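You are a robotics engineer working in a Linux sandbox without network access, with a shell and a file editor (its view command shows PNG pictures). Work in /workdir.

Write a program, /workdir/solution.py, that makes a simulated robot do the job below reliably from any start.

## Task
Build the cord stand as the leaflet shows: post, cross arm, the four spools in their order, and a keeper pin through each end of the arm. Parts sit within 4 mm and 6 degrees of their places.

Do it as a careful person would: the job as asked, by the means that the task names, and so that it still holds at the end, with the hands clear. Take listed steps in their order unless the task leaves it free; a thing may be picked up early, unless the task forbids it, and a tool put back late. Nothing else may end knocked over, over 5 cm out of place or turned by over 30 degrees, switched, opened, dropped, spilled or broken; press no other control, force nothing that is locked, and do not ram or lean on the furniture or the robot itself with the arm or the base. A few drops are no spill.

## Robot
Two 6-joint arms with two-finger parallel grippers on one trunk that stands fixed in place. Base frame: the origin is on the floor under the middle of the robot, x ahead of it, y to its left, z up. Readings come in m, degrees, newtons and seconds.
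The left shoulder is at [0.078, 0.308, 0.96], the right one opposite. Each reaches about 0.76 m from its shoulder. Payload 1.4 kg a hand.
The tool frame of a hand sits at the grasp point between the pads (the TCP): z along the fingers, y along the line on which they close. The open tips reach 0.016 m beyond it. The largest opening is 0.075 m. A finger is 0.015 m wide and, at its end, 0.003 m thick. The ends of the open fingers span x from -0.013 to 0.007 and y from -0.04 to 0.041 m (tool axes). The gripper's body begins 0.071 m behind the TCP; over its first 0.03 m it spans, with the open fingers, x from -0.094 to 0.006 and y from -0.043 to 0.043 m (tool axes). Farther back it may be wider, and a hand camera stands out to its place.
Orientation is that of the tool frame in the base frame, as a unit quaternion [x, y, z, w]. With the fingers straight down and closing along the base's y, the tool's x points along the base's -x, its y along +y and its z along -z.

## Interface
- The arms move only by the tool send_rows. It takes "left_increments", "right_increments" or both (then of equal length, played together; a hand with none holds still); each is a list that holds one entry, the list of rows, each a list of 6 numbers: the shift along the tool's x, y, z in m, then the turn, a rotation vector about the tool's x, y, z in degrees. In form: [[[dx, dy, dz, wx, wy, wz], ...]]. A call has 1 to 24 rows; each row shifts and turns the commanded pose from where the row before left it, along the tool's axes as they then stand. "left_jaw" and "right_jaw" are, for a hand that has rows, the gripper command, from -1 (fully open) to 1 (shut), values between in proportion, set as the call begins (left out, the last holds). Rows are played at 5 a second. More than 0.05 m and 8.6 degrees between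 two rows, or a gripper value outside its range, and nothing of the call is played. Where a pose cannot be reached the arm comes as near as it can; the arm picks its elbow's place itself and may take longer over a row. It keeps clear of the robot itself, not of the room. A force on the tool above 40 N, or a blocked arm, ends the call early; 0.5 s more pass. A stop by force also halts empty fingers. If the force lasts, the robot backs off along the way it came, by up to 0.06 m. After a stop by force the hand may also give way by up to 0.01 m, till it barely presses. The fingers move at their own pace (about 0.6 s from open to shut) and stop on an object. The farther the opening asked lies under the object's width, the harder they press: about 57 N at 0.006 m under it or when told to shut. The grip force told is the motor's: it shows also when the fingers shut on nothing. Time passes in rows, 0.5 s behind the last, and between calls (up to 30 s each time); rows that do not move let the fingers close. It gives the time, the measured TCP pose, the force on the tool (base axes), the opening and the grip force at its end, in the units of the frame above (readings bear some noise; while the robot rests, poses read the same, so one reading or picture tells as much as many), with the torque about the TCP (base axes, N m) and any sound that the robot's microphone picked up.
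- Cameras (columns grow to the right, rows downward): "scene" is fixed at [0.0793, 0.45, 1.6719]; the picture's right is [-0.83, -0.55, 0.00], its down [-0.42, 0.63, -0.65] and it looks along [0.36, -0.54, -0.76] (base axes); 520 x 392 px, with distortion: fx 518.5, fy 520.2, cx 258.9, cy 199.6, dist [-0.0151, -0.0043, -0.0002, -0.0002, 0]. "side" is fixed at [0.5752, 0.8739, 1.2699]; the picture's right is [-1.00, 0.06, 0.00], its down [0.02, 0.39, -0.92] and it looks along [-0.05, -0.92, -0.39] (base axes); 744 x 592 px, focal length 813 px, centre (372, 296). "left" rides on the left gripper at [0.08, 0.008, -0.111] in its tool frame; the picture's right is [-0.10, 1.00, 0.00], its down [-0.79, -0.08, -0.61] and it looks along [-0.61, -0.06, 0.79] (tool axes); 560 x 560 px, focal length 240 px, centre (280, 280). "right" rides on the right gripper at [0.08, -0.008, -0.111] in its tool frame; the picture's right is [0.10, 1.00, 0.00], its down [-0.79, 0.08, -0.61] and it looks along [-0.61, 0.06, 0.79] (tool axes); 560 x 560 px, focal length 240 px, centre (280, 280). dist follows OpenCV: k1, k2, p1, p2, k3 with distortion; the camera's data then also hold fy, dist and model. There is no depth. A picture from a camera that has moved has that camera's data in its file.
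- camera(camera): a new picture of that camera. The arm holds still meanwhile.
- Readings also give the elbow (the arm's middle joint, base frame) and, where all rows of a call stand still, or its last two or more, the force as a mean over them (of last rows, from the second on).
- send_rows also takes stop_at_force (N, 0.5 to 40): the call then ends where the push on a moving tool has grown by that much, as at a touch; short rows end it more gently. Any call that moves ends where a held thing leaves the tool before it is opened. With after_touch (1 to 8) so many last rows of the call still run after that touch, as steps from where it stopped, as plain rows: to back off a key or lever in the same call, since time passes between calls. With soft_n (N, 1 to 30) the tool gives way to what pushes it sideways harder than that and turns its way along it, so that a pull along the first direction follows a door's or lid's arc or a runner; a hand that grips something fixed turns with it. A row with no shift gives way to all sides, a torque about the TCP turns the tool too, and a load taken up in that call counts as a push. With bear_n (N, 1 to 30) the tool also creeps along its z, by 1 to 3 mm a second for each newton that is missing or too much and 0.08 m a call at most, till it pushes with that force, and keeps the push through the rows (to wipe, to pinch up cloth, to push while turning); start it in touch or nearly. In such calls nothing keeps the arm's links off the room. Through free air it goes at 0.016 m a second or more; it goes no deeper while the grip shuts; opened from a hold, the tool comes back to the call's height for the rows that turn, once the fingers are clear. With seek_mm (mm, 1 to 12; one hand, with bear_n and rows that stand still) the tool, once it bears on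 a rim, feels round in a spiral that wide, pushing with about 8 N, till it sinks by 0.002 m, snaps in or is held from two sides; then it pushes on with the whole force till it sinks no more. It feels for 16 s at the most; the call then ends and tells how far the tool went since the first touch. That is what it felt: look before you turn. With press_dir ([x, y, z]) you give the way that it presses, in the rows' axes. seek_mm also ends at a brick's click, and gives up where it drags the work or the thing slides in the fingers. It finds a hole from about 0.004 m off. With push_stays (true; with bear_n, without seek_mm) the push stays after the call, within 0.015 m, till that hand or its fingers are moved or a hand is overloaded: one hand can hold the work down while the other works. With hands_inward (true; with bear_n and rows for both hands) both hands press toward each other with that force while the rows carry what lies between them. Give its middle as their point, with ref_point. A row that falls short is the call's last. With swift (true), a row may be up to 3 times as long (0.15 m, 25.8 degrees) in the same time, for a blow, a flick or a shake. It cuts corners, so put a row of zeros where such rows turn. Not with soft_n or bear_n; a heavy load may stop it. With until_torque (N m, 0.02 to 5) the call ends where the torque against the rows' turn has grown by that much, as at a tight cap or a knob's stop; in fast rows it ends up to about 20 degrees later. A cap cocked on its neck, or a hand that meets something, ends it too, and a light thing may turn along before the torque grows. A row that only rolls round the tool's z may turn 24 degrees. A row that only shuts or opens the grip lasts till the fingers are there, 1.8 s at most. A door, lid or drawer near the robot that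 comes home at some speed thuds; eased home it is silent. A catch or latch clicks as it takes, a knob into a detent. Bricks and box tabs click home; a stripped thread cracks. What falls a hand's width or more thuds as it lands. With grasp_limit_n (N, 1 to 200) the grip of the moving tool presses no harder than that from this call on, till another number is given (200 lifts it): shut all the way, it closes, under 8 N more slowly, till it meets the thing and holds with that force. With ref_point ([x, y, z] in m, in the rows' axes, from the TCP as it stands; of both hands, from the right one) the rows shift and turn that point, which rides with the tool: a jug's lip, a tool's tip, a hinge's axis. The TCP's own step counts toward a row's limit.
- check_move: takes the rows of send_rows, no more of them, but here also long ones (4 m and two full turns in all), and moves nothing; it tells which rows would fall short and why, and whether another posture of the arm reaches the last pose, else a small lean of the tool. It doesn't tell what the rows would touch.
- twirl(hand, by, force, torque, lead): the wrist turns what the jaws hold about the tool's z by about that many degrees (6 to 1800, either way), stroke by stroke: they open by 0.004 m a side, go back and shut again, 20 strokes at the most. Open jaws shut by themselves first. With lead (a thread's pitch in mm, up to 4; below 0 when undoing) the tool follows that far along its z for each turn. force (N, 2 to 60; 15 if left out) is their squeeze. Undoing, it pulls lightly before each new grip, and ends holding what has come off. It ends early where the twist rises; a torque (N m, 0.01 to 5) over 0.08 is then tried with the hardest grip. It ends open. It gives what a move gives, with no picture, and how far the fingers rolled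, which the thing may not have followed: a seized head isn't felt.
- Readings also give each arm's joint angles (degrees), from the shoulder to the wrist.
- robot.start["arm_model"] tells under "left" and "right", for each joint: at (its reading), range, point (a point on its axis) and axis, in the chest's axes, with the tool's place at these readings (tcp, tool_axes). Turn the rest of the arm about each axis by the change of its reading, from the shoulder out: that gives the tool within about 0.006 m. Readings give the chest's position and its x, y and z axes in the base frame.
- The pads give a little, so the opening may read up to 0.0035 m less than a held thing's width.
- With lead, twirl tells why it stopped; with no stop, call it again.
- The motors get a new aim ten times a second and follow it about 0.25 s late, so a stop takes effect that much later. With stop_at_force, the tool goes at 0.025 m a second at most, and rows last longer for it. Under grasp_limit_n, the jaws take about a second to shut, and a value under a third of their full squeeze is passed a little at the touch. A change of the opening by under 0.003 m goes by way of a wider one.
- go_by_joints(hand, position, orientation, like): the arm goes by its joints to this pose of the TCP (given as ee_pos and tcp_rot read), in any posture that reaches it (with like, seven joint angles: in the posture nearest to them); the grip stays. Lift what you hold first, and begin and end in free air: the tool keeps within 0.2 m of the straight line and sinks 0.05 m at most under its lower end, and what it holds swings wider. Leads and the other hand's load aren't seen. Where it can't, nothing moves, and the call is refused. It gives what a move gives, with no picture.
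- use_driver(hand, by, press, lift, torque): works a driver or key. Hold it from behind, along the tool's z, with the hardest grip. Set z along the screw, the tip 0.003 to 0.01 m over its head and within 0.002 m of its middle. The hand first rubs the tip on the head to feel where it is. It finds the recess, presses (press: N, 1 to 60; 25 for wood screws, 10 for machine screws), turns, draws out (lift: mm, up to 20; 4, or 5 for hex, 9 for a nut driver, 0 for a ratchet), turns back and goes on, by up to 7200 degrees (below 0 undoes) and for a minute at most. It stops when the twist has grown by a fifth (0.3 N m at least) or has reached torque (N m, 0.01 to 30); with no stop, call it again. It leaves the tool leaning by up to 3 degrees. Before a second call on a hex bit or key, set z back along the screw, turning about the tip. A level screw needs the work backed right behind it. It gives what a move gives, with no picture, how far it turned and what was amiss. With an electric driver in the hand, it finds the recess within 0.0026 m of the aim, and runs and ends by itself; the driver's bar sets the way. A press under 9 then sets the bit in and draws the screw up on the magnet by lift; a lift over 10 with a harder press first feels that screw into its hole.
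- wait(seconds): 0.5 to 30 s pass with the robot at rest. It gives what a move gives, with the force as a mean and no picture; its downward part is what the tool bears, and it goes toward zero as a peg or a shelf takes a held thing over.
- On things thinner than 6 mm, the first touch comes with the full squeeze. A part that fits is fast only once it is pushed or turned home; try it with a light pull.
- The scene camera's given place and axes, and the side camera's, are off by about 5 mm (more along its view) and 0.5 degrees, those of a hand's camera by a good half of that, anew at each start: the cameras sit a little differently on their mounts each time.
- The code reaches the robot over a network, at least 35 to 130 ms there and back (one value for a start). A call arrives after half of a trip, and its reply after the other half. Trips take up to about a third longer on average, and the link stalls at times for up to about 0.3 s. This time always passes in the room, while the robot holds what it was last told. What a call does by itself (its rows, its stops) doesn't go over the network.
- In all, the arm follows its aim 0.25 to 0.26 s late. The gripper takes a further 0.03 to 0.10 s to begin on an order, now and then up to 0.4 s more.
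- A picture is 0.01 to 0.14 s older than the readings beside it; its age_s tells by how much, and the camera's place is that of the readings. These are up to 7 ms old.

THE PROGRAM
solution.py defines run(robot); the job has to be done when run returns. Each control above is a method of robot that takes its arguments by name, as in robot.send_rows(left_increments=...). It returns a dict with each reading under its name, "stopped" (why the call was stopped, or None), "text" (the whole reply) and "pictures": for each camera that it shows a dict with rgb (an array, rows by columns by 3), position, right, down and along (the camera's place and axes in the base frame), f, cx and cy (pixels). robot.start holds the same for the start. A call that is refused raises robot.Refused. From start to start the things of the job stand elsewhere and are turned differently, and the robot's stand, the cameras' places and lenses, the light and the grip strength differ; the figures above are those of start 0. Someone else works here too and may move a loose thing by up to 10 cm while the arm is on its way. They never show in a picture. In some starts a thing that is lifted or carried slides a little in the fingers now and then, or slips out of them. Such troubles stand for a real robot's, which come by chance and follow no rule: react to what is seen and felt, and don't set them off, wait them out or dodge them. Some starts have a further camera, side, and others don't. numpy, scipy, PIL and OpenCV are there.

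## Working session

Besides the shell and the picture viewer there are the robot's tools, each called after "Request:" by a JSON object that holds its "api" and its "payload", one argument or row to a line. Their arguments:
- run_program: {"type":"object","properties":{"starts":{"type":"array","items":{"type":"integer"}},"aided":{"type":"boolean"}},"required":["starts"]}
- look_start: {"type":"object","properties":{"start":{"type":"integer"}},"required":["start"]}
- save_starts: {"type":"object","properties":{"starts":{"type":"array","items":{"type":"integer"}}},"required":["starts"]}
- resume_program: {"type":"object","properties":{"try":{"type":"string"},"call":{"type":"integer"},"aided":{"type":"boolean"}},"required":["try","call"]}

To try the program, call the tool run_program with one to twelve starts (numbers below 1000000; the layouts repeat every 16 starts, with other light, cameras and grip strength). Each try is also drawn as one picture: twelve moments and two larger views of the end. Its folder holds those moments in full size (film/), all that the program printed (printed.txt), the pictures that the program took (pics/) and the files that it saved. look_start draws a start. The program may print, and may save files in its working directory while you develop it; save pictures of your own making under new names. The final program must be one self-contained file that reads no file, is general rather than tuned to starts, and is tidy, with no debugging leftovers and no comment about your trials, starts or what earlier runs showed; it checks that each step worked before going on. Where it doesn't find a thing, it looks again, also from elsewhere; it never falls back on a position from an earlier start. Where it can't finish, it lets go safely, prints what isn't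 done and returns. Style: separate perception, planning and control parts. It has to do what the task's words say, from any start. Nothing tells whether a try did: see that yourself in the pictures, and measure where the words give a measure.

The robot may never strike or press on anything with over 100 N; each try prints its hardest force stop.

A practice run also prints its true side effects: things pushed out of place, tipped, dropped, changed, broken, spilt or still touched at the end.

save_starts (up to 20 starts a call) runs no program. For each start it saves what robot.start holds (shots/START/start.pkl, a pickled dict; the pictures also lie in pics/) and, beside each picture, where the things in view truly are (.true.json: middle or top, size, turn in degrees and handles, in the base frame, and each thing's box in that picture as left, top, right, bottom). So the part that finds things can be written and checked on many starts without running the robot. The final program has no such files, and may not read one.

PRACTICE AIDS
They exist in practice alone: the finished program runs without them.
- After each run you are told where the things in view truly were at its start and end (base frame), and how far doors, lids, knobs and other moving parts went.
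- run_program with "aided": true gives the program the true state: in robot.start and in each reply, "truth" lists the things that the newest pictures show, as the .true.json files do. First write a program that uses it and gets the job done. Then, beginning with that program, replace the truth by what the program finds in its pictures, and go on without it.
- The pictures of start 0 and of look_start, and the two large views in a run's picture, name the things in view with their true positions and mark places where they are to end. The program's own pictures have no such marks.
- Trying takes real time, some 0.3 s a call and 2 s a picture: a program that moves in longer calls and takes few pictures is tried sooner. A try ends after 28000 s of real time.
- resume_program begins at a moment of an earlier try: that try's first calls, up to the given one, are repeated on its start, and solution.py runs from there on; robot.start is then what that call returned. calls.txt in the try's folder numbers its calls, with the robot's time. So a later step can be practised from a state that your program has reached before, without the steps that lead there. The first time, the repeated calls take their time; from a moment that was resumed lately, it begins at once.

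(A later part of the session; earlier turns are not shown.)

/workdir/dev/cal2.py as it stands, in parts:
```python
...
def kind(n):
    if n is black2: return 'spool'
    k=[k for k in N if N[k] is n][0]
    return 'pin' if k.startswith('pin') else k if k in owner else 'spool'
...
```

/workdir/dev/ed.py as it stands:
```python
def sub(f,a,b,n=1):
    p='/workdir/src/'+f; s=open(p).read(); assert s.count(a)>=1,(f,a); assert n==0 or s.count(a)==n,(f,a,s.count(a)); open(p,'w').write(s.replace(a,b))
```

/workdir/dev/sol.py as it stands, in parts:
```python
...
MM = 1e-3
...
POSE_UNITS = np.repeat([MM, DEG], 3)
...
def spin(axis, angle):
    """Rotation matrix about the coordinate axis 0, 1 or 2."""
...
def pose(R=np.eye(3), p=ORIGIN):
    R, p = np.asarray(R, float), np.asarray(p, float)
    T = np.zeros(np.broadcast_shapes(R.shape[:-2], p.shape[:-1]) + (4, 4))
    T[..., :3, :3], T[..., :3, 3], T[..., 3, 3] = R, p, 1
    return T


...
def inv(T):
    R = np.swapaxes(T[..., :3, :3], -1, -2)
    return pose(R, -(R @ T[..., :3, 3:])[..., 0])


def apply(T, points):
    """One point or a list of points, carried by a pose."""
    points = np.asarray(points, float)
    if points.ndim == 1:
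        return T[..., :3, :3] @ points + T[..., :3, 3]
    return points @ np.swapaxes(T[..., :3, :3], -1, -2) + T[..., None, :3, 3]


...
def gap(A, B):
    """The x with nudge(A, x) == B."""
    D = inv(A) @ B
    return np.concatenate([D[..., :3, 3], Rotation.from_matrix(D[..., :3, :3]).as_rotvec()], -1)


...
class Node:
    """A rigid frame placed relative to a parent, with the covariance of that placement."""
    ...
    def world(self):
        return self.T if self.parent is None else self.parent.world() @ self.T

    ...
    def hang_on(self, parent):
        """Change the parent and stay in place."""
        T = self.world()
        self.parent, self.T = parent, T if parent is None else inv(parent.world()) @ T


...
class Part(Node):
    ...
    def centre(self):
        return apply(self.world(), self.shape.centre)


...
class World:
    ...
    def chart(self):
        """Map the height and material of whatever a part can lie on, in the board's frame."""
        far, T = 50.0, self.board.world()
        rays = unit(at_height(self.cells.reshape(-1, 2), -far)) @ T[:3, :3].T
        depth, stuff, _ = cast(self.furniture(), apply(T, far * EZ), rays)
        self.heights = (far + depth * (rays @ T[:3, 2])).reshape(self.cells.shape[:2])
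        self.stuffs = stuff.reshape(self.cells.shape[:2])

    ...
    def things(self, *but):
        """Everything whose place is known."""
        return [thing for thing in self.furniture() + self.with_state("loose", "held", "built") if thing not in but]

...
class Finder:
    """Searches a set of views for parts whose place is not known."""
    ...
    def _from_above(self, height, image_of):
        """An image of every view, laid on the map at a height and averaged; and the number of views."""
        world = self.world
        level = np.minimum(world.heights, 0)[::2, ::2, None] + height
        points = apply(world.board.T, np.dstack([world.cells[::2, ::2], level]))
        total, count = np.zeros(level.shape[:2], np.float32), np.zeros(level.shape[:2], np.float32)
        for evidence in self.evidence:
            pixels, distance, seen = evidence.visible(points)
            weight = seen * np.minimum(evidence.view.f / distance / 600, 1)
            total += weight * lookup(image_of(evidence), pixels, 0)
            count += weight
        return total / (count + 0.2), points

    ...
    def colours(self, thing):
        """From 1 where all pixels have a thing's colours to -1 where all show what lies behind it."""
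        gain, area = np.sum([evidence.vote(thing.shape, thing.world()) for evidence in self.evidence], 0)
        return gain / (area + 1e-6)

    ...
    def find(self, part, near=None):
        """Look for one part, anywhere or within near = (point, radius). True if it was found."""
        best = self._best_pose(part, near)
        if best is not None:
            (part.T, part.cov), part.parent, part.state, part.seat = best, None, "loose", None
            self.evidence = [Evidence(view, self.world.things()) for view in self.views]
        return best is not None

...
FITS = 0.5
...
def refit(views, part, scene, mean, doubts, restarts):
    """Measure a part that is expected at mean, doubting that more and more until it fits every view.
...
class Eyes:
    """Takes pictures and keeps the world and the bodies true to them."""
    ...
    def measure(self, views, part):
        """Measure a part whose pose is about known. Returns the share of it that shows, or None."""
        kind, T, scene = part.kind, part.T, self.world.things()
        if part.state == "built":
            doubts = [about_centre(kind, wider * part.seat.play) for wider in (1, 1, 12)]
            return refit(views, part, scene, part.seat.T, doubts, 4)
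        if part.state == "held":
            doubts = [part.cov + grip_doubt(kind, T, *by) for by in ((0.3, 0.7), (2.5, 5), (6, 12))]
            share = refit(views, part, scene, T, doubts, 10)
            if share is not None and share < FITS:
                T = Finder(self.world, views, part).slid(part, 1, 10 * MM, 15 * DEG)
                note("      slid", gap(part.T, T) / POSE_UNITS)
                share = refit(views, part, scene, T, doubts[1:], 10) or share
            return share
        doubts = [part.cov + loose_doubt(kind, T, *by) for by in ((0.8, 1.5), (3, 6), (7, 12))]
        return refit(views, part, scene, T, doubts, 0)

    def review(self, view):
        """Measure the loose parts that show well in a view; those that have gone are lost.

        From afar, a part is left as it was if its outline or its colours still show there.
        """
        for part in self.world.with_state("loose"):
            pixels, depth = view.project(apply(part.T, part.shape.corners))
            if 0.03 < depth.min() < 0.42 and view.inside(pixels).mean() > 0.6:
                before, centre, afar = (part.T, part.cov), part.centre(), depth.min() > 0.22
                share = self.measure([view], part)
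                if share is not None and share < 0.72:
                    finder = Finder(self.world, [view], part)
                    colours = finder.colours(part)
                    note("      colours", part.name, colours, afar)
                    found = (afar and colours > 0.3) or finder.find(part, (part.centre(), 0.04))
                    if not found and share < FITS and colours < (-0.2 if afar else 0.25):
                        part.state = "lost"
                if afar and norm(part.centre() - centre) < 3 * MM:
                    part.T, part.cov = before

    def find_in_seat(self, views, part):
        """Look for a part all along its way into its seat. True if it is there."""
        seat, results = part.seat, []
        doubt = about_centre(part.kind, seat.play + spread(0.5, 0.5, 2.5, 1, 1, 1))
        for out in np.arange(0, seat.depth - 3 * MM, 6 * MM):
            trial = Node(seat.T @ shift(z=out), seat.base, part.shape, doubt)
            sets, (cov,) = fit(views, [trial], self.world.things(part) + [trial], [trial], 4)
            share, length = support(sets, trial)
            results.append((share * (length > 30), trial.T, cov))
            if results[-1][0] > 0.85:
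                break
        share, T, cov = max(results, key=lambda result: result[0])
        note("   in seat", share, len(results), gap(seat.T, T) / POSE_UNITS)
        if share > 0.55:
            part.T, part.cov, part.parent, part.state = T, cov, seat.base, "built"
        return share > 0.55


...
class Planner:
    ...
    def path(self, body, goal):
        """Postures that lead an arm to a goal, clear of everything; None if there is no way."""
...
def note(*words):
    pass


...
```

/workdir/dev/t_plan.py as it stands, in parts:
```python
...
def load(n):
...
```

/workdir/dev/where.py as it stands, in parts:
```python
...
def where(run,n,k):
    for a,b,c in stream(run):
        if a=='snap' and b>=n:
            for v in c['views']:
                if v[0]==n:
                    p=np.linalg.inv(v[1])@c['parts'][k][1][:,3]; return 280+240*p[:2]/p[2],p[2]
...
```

View /workdir/v/ov.png

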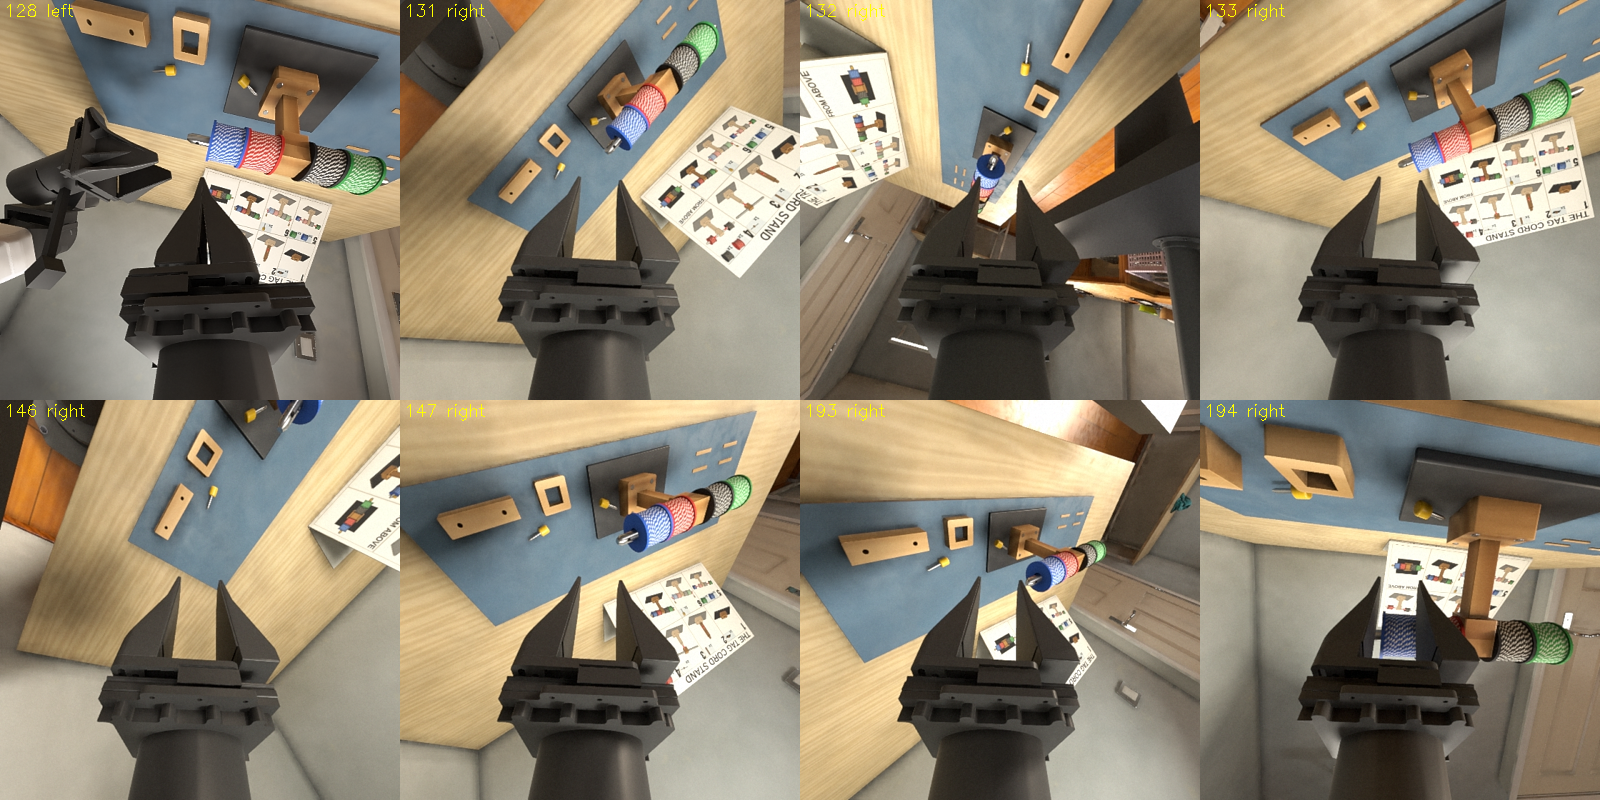

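```bash
cd /workdir && cat dev/snap.py; cat dev/replay.py | head -40; sed -n 1,75p src/d_fit.py
```

```text
import sys; sys.path.insert(0,'/workdir/dev')
from sol import *
import ov
from mont import mont
np.set_printoptions(precision=2,suppress=True,linewidth=200)
SHAPES=[FINGER_SHAPES[1],FINGER_SHAPES[-1],*LINKS,PALM,CAMERA]
class Log:
    def __init__(s,run):
        s.pics,s.snaps,n={}, [],0
        for a,b,c in ov.stream(run):
            if a=='camera': n+=1; s.pics[n]=dict(c['pictures'][b['camera']],name=b['camera'],truth=c.get('truth'))
            elif a=='snap': c['n']=b; s.snaps.append(c)
        s.W=World()
    def load(s,d):
        W=s.W; W.board.T=d['board']; W.foot.T,W.foot.cov=d['foot'][1:]
        for p,(state,Tw,T,cov) in zip(W.parts,d['parts']):
            p.state,p.T,p.cov=state,T,cov; p.parent=None if np.allclose(Tw,T) else Node(Tw@inv(T))
        V=[]
        for n,eye,t0,robot in d['views']:
            pic=dict(s.pics[n],rgb=cv2.imdecode(s.pics[n]['rgb'],1)); v=View(pic,Node(eye),[Node(T,None,SHAPES[k]) for T,k in robot]); v.tones+=t0-v.tones[0,0]; v.number=n; V.append(v)
        return W,V,W.parts[d['part']]
    def get(s,n,name,k=0): return s.load([d for d in s.snaps if d['n']==n and name in s.W.parts[d['part']].name][k])
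def picture(view,sets,at,r,size=560,label=''):
    c=view.project(at)[0]; sc=size/(2*r)
    M=np.array([[sc,0,size/2-c[0]*sc],[0,sc,size/2-c[1]*sc]]); im=cv2.warpAffine(np.uint8(np.clip(view.rgb,0,255))[...,::-1].copy(),M,(size,size),flags=cv2.INTER_CUBIC)
    f=lambda p: np.int32((np.clip(p,-999,2000)*sc+M[:,2])*16)
    for e in sets:
        if e.view is view:
            for a,b,t,x in zip(view.project(apply(e.thing.world(),e.points))[0],e.found,e.trust,e.residuals()):
                col=(0,255,0) if t>.2 and abs(x)<1 else (0,0,255) if t>.2 else (255,0,255)
                if t>.2 and abs(x)>=1: cv2.line(im,f(a),f(b),col,1,cv2.LINE_AA,4)
                cv2.circle(im,f(a),14,col,-1,cv2.LINE_AA,4)
    cv2.putText(im,f'{view.number} {label}',(4,16),0,.55,(0,255,255),1); return im
def edges(view,things,scene):
    S=[Edges(view,t,scene) for t in things]
    for e in S: e.search(np.ones(len(e.points)))
    return S
def pair(L,n,name,k=-1):
    """both views with the holder's tool as a shared node"""
    W,V,p=L.get(n,name,k); own=V[0]; tool=Node(own.robot[-1].T,cov=spread(2,2,2,.5,.5,.5))
    own.eye.hang_on(tool); F=own.robot[-3:-1]
    for f in F+[own.robot[-1]]: f.hang_on(tool)
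    if p.state=='held': p.hang_on(tool)
    if len(V)>1: V[1].robot[:2]=F; V[1].eye.cov=spread(2,2,2,.5,.5,.5)
    return W,V,p,tool,F
"""replay.py RUN : feed a logged run's readings and pictures to Eyes.look"""
import sys; sys.path.insert(0,'/workdir/dev')
import sol
from sol import *
import ov, snap
from mont import mont
np.set_printoptions(precision=1,suppress=True,linewidth=200)
class R: pass
def dec(rep): return dict(rep,pictures={k:dict(v,rgb=cv2.imdecode(v['rgb'],1)) for k,v in rep.get('pictures',{}).items()})
def replay(run,upto=9999,show=()):
    S=list(ov.stream(run)); r=R(); r.start=dec(S[0][2]); W=World(); B={s:Body(r.start,s) for s in SIDES}; E=Eyes(r,W,B); seats=leaflet_seats(W)
    snaps=[(b,c) for a,b,c in S if a=='snap']; cams=[c for a,b,c in S if a=='camera']; it=iter(cams); r.camera=lambda camera: dec(next(it))
    last={}; f0=sol.fit
    def f(*a,**k):
        out=f0(*a,**k)
        if len(a[1])==2 and a[1][0] is W.board: last['sets']=out[0]
        return out
    sol.fit=f; sol.note=lambda *w: print('   ',*w)
    E.find_board(False); n=0; skip=len(E.fixed); rows=[]; ims=[]
    for a,b,c in S[1:]:
        if a in('snap','overlay','command'): continue
        if a!='camera':
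            for body in B.values(): body.read(c)
            continue
        n+=1
        if n<=skip: continue
        if n>upto: break
        d=next((c for m,c in snaps if m>=n),None) if n>=snaps[0][0] else None
        for body in B.values(): body.held=None
        if d:
            for p,(st,Tw,T,cov) in zip(W.parts,d['parts']):
                p.state,p.parent,p.T=st,None,Tw
                if st=='held':
                    h=min(B.values(),key=lambda h:norm(h.tool.T[:3,3]-Tw[:3,3])); h.held=p; p.T,p.parent=T,h.tool
        body=B.get(b['camera']); T=body and body.tool.T; v=E.look(b['camera']); s=last['sets']
        x=gap(T,body.tool.T)/POSE_UNITS if body else np.zeros(6)
        rows.append((n,v is not None,*support(s,W.board),*support(s,W.foot),*x,*(gap(pose(p=np.array(FOOT_ON_BOARD)*MM),W.foot.T)/POSE_UNITS)[[0,1,5]]))
        if n in show:
            s[0].view.number=n; ims.append(snap.picture(s[0].view,s,apply(s[0].view.eye.world(),EZ),280))
    sol.fit=f0


# ----------------------------------------------------------------------------
# Fitting shapes to pictures
# ----------------------------------------------------------------------------

class Node:
    """A rigid frame placed relative to a parent, with the covariance of that placement."""

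    def __init__(self, T, parent=None, shape=None, cov=None):
        self.T, self.parent, self.shape, self.cov = T, parent, shape, cov

    def world(self):
        return self.T if self.parent is None else self.parent.world() @ self.T

    def chain(self):
        return [self] + ([] if self.parent is None else self.parent.chain())

    def hang_on(self, parent):
        """Change the parent and stay in place."""
        T = self.world()
        self.parent, self.T = parent, T if parent is None else inv(parent.world()) @ T


def cast(things, origin, rays):
    """Distance, material and index of the thing that each unit ray meets first."""
    depth = np.full(len(rays), np.inf)
    stuff = np.full(len(rays), ANY)
    owner = np.full(len(rays), -1)
    for index, thing in enumerate(things):
        T = thing.world()
        eye = apply(inv(T), origin)
        to = apply(T, thing.shape.centre) - origin
        near = np.flatnonzero(to @ to - (rays @ to) ** 2 < thing.shape.radius ** 2)
        local = rays[near] @ T[:3, :3]
        for solid in thing.shape.solids if len(near) else ():
            to = solid.centre - eye
            some = np.flatnonzero(to @ to - (local @ to) ** 2 < solid.radius ** 2)
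            if len(some):
                t = solid.entry(eye, local[some])
                nearer = t < depth[near[some]]
                hit = near[some[nearer]]
                depth[hit], stuff[hit], owner[hit] = t[nearer], solid.stuff, index
    return depth, stuff, owner


def sample(image, pixels):
    """Bilinear samples of an image at a 2-d array of pixels."""
    pixels = pixels.astype(np.float32)
    return cv2.remap(image, pixels[..., 0], pixels[..., 1], cv2.INTER_LINEAR, borderMode=cv2.BORDER_REPLICATE)


class View:
    """A picture, the node that carries its camera, and the robot's pieces as they then stood."""

    COARSE = 3

    def __init__(self, picture, eye, robot):
        self.eye, self.robot = eye, robot
        self.f = picture["f"]
        self.centre = np.array([picture["cx"], picture["cy"]]) - 0.5
        rgb = picture["rgb"].astype(np.float32)
        if "dist" in picture:
            lens = np.array([[self.f, 0, self.centre[0]], [0, picture["fy"], self.centre[1]], [0, 0, 1]])
            square = lens.copy()
            square[1, 1] = self.f
            maps = cv2.initUndistortRectifyMap(lens, np.array(picture["dist"], float), None, square,
                                               rgb.shape[1::-1], cv2.CV_32FC1)
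            rgb = cv2.remap(rgb, *maps, cv2.INTER_LINEAR, borderMode=cv2.BORDER_REPLICATE)
        self.rgb = rgb
        self.size = np.array(rgb.shape[1::-1])
        log = np.log(cv2.GaussianBlur(rgb, (0, 0), 0.6) + 10)
        self.tones = np.dstack([log.mean(2), log[..., 0] - log[..., 1], log[..., 2] - log[..., 1]])

    def project(self, points):
```

```bash
cd /workdir && python - <<'EOF'
import sys; sys.path.insert(0,'/workdir/dev')
from ed import sub
sub('f_eyes.py','''        level = np.minimum(world.heights, 0)[::2, ::2, None] + height
''','''        level = np.where(world.stuffs == PLATE, world.heights, np.minimum(world.heights, 0))[::2, ::2, None] + height
''')
sub('f_eyes.py','''                share = refit(views, part, scene, T, doubts[1:], 10) or share
            return share
''','''                share = refit(views, part, scene, T, doubts[1:], 10) or share
            if share is not None and share < 0.72 and part in self.world.pins:
                share = self._or_reversed(views, part, share, doubts[1:])
            return share
''')
sub('f_eyes.py','''    def review(self, view):''','''    def _or_reversed(self, views, pin, share, doubts):
        """A pin's head looks the same both ways: turn a held pin round if it then fits clearly better."""
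        before, T = (pin.T, pin.cov), pose(spin(1, np.pi) @ pin.T[:3, :3], pin.T[:3, 3])
        other = refit(views, pin, self.world.things(), T, doubts, 10) or 0
        note("      reversed", share, other)
        if other > max(share + 0.15, FITS):
            return other
        pin.T, pin.cov = before
        return share

    def review(self, view):''')
sub('f_eyes.py','''            results.append((share * (length > 30), trial.T, cov))
            if results[-1][0] > 0.85:
                break
        share, T, cov = max(results, key=lambda result: result[0])
        note("   in seat", share, len(results), gap(seat.T, T) / POSE_UNITS)
        if share > 0.55:
            part.T, part.cov, part.parent, part.state = T, cov, seat.base, "built"
        return share > 0.55
''','''            results.append((share * (length > 30), trial, cov))
            if results[-1][0] > 0.85:
                break
        share, trial, cov = max(results, key=lambda result: result[0])
        note("   in seat", share, len(results), gap(seat.T, trial.T) / POSE_UNITS)
        doubtful = share < 0.72 and part.kind.round
        if share < 0.55 or doubtful and Finder(self.world, views, part).colours(trial) < 0:
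            note("   not in seat") if share > 0.55 else None
            return False
        part.T, part.cov, part.parent, part.state = trial.T, cov, seat.base, "built"
        return True
''')
EOF
cat dev/build.py; python dev/build.py dev/tail.py; cat > /tmp/t11.py <<'EOF'
import sys; sys.path.insert(0,'/workdir/dev')
import sol, snap
from sol import *
sol.note=lambda *w: print('   ',*w)
L=snap.Log('031_start185')
E=Eyes.__new__(Eyes)
for n in (120,122,124,126):
    for d in [d for d in L.snaps if d['n']==n]:
        W,V,p=L.load(d)
        if p.state=='held':
            p.hang_on(Node(V[0].robot[-1].T)); E.world=W; T=p.T
            print(n,E.measure(V,p),gap(T,p.T)/POSE_UNITS)
for n in (128,131,132,133,146,147,193):
    ds=[d for d in L.snaps if d['n']==n]
    if not ds: print(n,'none'); continue
    W,V,p=L.load(ds[0]); W.chart()
    lost=[q for q in W.pins if q.state!='loose']
    for q in lost: q.state='lost'
    r=lost and Finder(W,V).find(lost[0]); print(n,[q.state for q in W.pins],r,r and apply(inv(W.board.T),lost[0].centre())/MM, r and lost[0].T[:3,2])
EOF
python /tmp/t11.py
```

```text
import glob,sys,os
ROOT=os.path.dirname(os.path.dirname(os.path.abspath(__file__)))
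def source(upto='z'): return ''.join(open(f).read() for f in sorted(glob.glob(ROOT+'/src/*.py')) if os.path.basename(f)[0]<=upto)
if __name__=='__main__':
    s=source(); open(ROOT+'/dev/sol.py','w').write(s)
    open(ROOT+'/solution.py','w').write(s+''.join('\n\n'+open(f).read() for f in sys.argv[1:]))
          reversed 0.5622154709357146 0.5799665940382128
120 0.5622154709357146 [-2.14 -0.02 -1.02 -0.01 -8.08 -0.  ]
          reversed 0.6033738902135994 0.8515618171799156
122 0.8515618171799156 [ -1.01   0.28  -1.17  -0.77 159.63   2.37]
          reversed 0.6813091853901961 0.8113629737986136
124 0.6813091853901961 [-0.12  0.02 -0.02  0.32 -0.4  -0.  ]
126 0.7941283688725522 [ 0.   -0.03 -0.04  0.05 -0.49  0.  ]
128 ['loose', 'loose'] True [-37.52 -56.44  13.95] [-0.51 -0.86 -0.  ]
131 ['loose', 'loose'] True [-37.89 -56.06  14.01] [-0.48 -0.88  0.01]
132 ['loose', 'loose'] True [-38.25 -54.95  14.01] [-0.47 -0.88  0.01]
133 ['loose', 'loose'] True [-37.36 -57.    13.6 ] [-0.52 -0.85  0.05]
146 ['loose', 'loose'] True [-42.87 -67.05  26.89] [-0.06  0.02 -1.  ]
147 ['loose', 'loose'] True [-38.23 -55.93  13.88] [-0.49 -0.87  0.02]
193 ['loose', 'loose'] True [-37.77 -54.74  14.23] [-0.49 -0.87 -0.01]
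```

```bash
cd /workdir && ls src dev && wc -l src/*.py && grep -n "_or_reversed" -A32 src/f_eyes.py | head -120
```

```text
dev:
an1.py
an10.py
an11.py
an12.py
an13.py
an14.py
an15.py
an16.py
an17.py
an18.py
an19.py
an2.py
an3.py
an4.py
an5.py
an6.py
an7.py
an8.py
an9.py
base0.py
build.py
cal1.py
cal2.py
cal3.py
calls.py
colour0.py
crop.py
draw.py
ed.py
final.py
fing.py
fing2.py
fits.py
job.py
lib.py
mkresume.sh
models_cal.py
mont.py
ov.py
p0_math.py
p1_kin.py
p2_shapes.py
p4_fit.py
path.py
play.py
replay.py
resume.py
slips.py
snap.py
sol.py
t0.py
t0b.py
t_black.py
t_black2.py
t_col.py
t_col2.py
t_enter.py
t_far.py
t_far2.py
t_label.py
t_pin.py
t_pin2.py
t_pin3.py
t_plan.py
t_route.py
t_route2.py
t_show.py
t_start.py
t_watch.py
t_watch2.py
t_why.py
t_zone.py
tail.py
tail_drop.py
tail_reseat.py
tr.py
w2.py
wall.py
where.py
wire.py
wire2.py
x_fric.py
x_noise.py
x_rig.py

src:
a_math.py
b_shapes.py
c_colour.py
d_fit.py
e_world.py
f_eyes.py
g_plan.py
h_arm.py
i_job.py
   219 src/a_math.py
   288 src/b_shapes.py
    43 src/c_colour.py
   264 src/d_fit.py
   245 src/e_world.py
   443 src/f_eyes.py
   700 src/g_plan.py
   122 src/h_arm.py
   570 src/i_job.py
  2894 total
390:                share = self._or_reversed(views, part, share, doubts[1:])
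391-            return share
392-        doubts = [part.cov + loose_doubt(kind, T, *by) for by in ((0.8, 1.5), (3, 6), (7, 12))]
393-        return refit(views, part, scene, T, doubts, 0)
394-
395:    def _or_reversed(self, views, pin, share, doubts):
396-        """A pin's head looks the same both ways: turn a held pin round if it then fits clearly better."""
397-        before, T = (pin.T, pin.cov), pose(spin(1, np.pi) @ pin.T[:3, :3], pin.T[:3, 3])
398-        other = refit(views, pin, self.world.things(), T, doubts, 10) or 0
399-        note("      reversed", share, other)
400-        if other > max(share + 0.15, FITS):
401-            return other
402-        pin.T, pin.cov = before
403-        return share
404-
405-    def review(self, view):
406-        """Measure the loose parts that show well in a view; those that have gone are lost.
407-
408-        From afar, a part is left as it was if its outline or its colours still show there.
409-        """
410-        for part in self.world.with_state("loose"):
411-            pixels, depth = view.project(apply(part.T, part.shape.corners))
412-            if 0.03 < depth.min() < 0.42 and view.inside(pixels).mean() > 0.6:
413-                before, centre, afar = (part.T, part.cov), part.centre(), depth.min() > 0.22
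414-                share = self.measure([view], part)
415-                if share is not None and share < 0.72:
416-                    finder = Finder(self.world, [view], part)
417-                    colours = finder.colours(part)
418-                    note("      colours", part.name, colours, afar)
419-                    found = (afar and colours > 0.3) or finder.find(part, (part.centre(), 0.04))
420-                    if not found and share < FITS and colours < (-0.2 if afar else 0.25):
421-                        part.state = "lost"
422-                if afar and norm(part.centre() - centre) < 3 * MM:
423-                    part.T, part.cov = before
424-
425-    def find_in_seat(self, views, part):
426-        """Look for a part all along its way into its seat. True if it is there."""
427-        seat, results = part.seat, []
```

```bash
cd /workdir && grep -n "def find_in_seat" -A40 src/f_eyes.py; ls runs | tail -15
```

```text
425:    def find_in_seat(self, views, part):
426-        """Look for a part all along its way into its seat. True if it is there."""
427-        seat, results = part.seat, []
428-        doubt = about_centre(part.kind, seat.play + spread(0.5, 0.5, 2.5, 1, 1, 1))
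429-        for out in np.arange(0, seat.depth - 3 * MM, 6 * MM):
430-            trial = Node(seat.T @ shift(z=out), seat.base, part.shape, doubt)
431-            sets, (cov,) = fit(views, [trial], self.world.things(part) + [trial], [trial], 4)
432-            share, length = support(sets, trial)
433-            results.append((share * (length > 30), trial, cov))
434-            if results[-1][0] > 0.85:
435-                break
436-        share, trial, cov = max(results, key=lambda result: result[0])
437-        note("   in seat", share, len(results), gap(seat.T, trial.T) / POSE_UNITS)
438-        doubtful = share < 0.72 and part.kind.round
439-        if share < 0.55 or doubtful and Finder(self.world, views, part).colours(trial) < 0:
440-            note("   not in seat") if share > 0.55 else None
441-            return False
442-        part.T, part.cov, part.parent, part.state = trial.T, cov, seat.base, "built"
443-        return True
029_start179
029_start180
029_start181
029_start182
029_start183
029_start184
030_start183
031_start185
031_start186
031_start187
031_start188
031_start189
031_start190
031_start191
031_start192
```

```bash
cd /workdir && rm -rf src_old6 && cp -r src src_old6 && python - <<'E'
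import sys
sys.path.insert(0,'/workdir/dev')
from ed import sub
sub('f_eyes.py','if other > max(share + 0.15, FITS):','if other > max(share + 0.1, FITS):')
E
python dev/build.py dev/tail.py && wc -l solution.py && sed -n 365,395p src/f_eyes.py
```

```text
3005 solution.py
        view = self._take(name)
        if body.mount_pictures < 3 and body.held is None and body.opening > 0.07:
            self._fit_mount(view, body)
        tool, predicted, before = body.tool, body.tool.T, body.tool.cov
        after = self._register(view, tool, np.trace(before[3:, 3:]) > (1.2 * DEG) ** 2)
        if after is None:
            return None
        body.model.absorb(body.H, before, after, gap(predicted, tool.T))
        body.q = body.model.ik(tool.T)
        return view

    def measure(self, views, part):
        """Measure a part whose pose is about known. Returns the share of it that shows, or None."""
        kind, T, scene = part.kind, part.T, self.world.things()
        if part.state == "built":
            doubts = [about_centre(kind, wider * part.seat.play) for wider in (1, 1, 12)]
            return refit(views, part, scene, part.seat.T, doubts, 4)
        if part.state == "held":
            doubts = [part.cov + grip_doubt(kind, T, *by) for by in ((0.3, 0.7), (2.5, 5), (6, 12))]
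            share = refit(views, part, scene, T, doubts, 10)
            if share is not None and share < FITS:
                T = Finder(self.world, views, part).slid(part, 1, 10 * MM, 15 * DEG)
                note("      slid", gap(part.T, T) / POSE_UNITS)
                share = refit(views, part, scene, T, doubts[1:], 10) or share
            if share is not None and share < 0.72 and part in self.world.pins:
                share = self._or_reversed(views, part, share, doubts[1:])
            return share
        doubts = [part.cov + loose_doubt(kind, T, *by) for by in ((0.8, 1.5), (3, 6), (7, 12))]
        return refit(views, part, scene, T, doubts, 0)

    def _or_reversed(self, views, pin, share, doubts):
```

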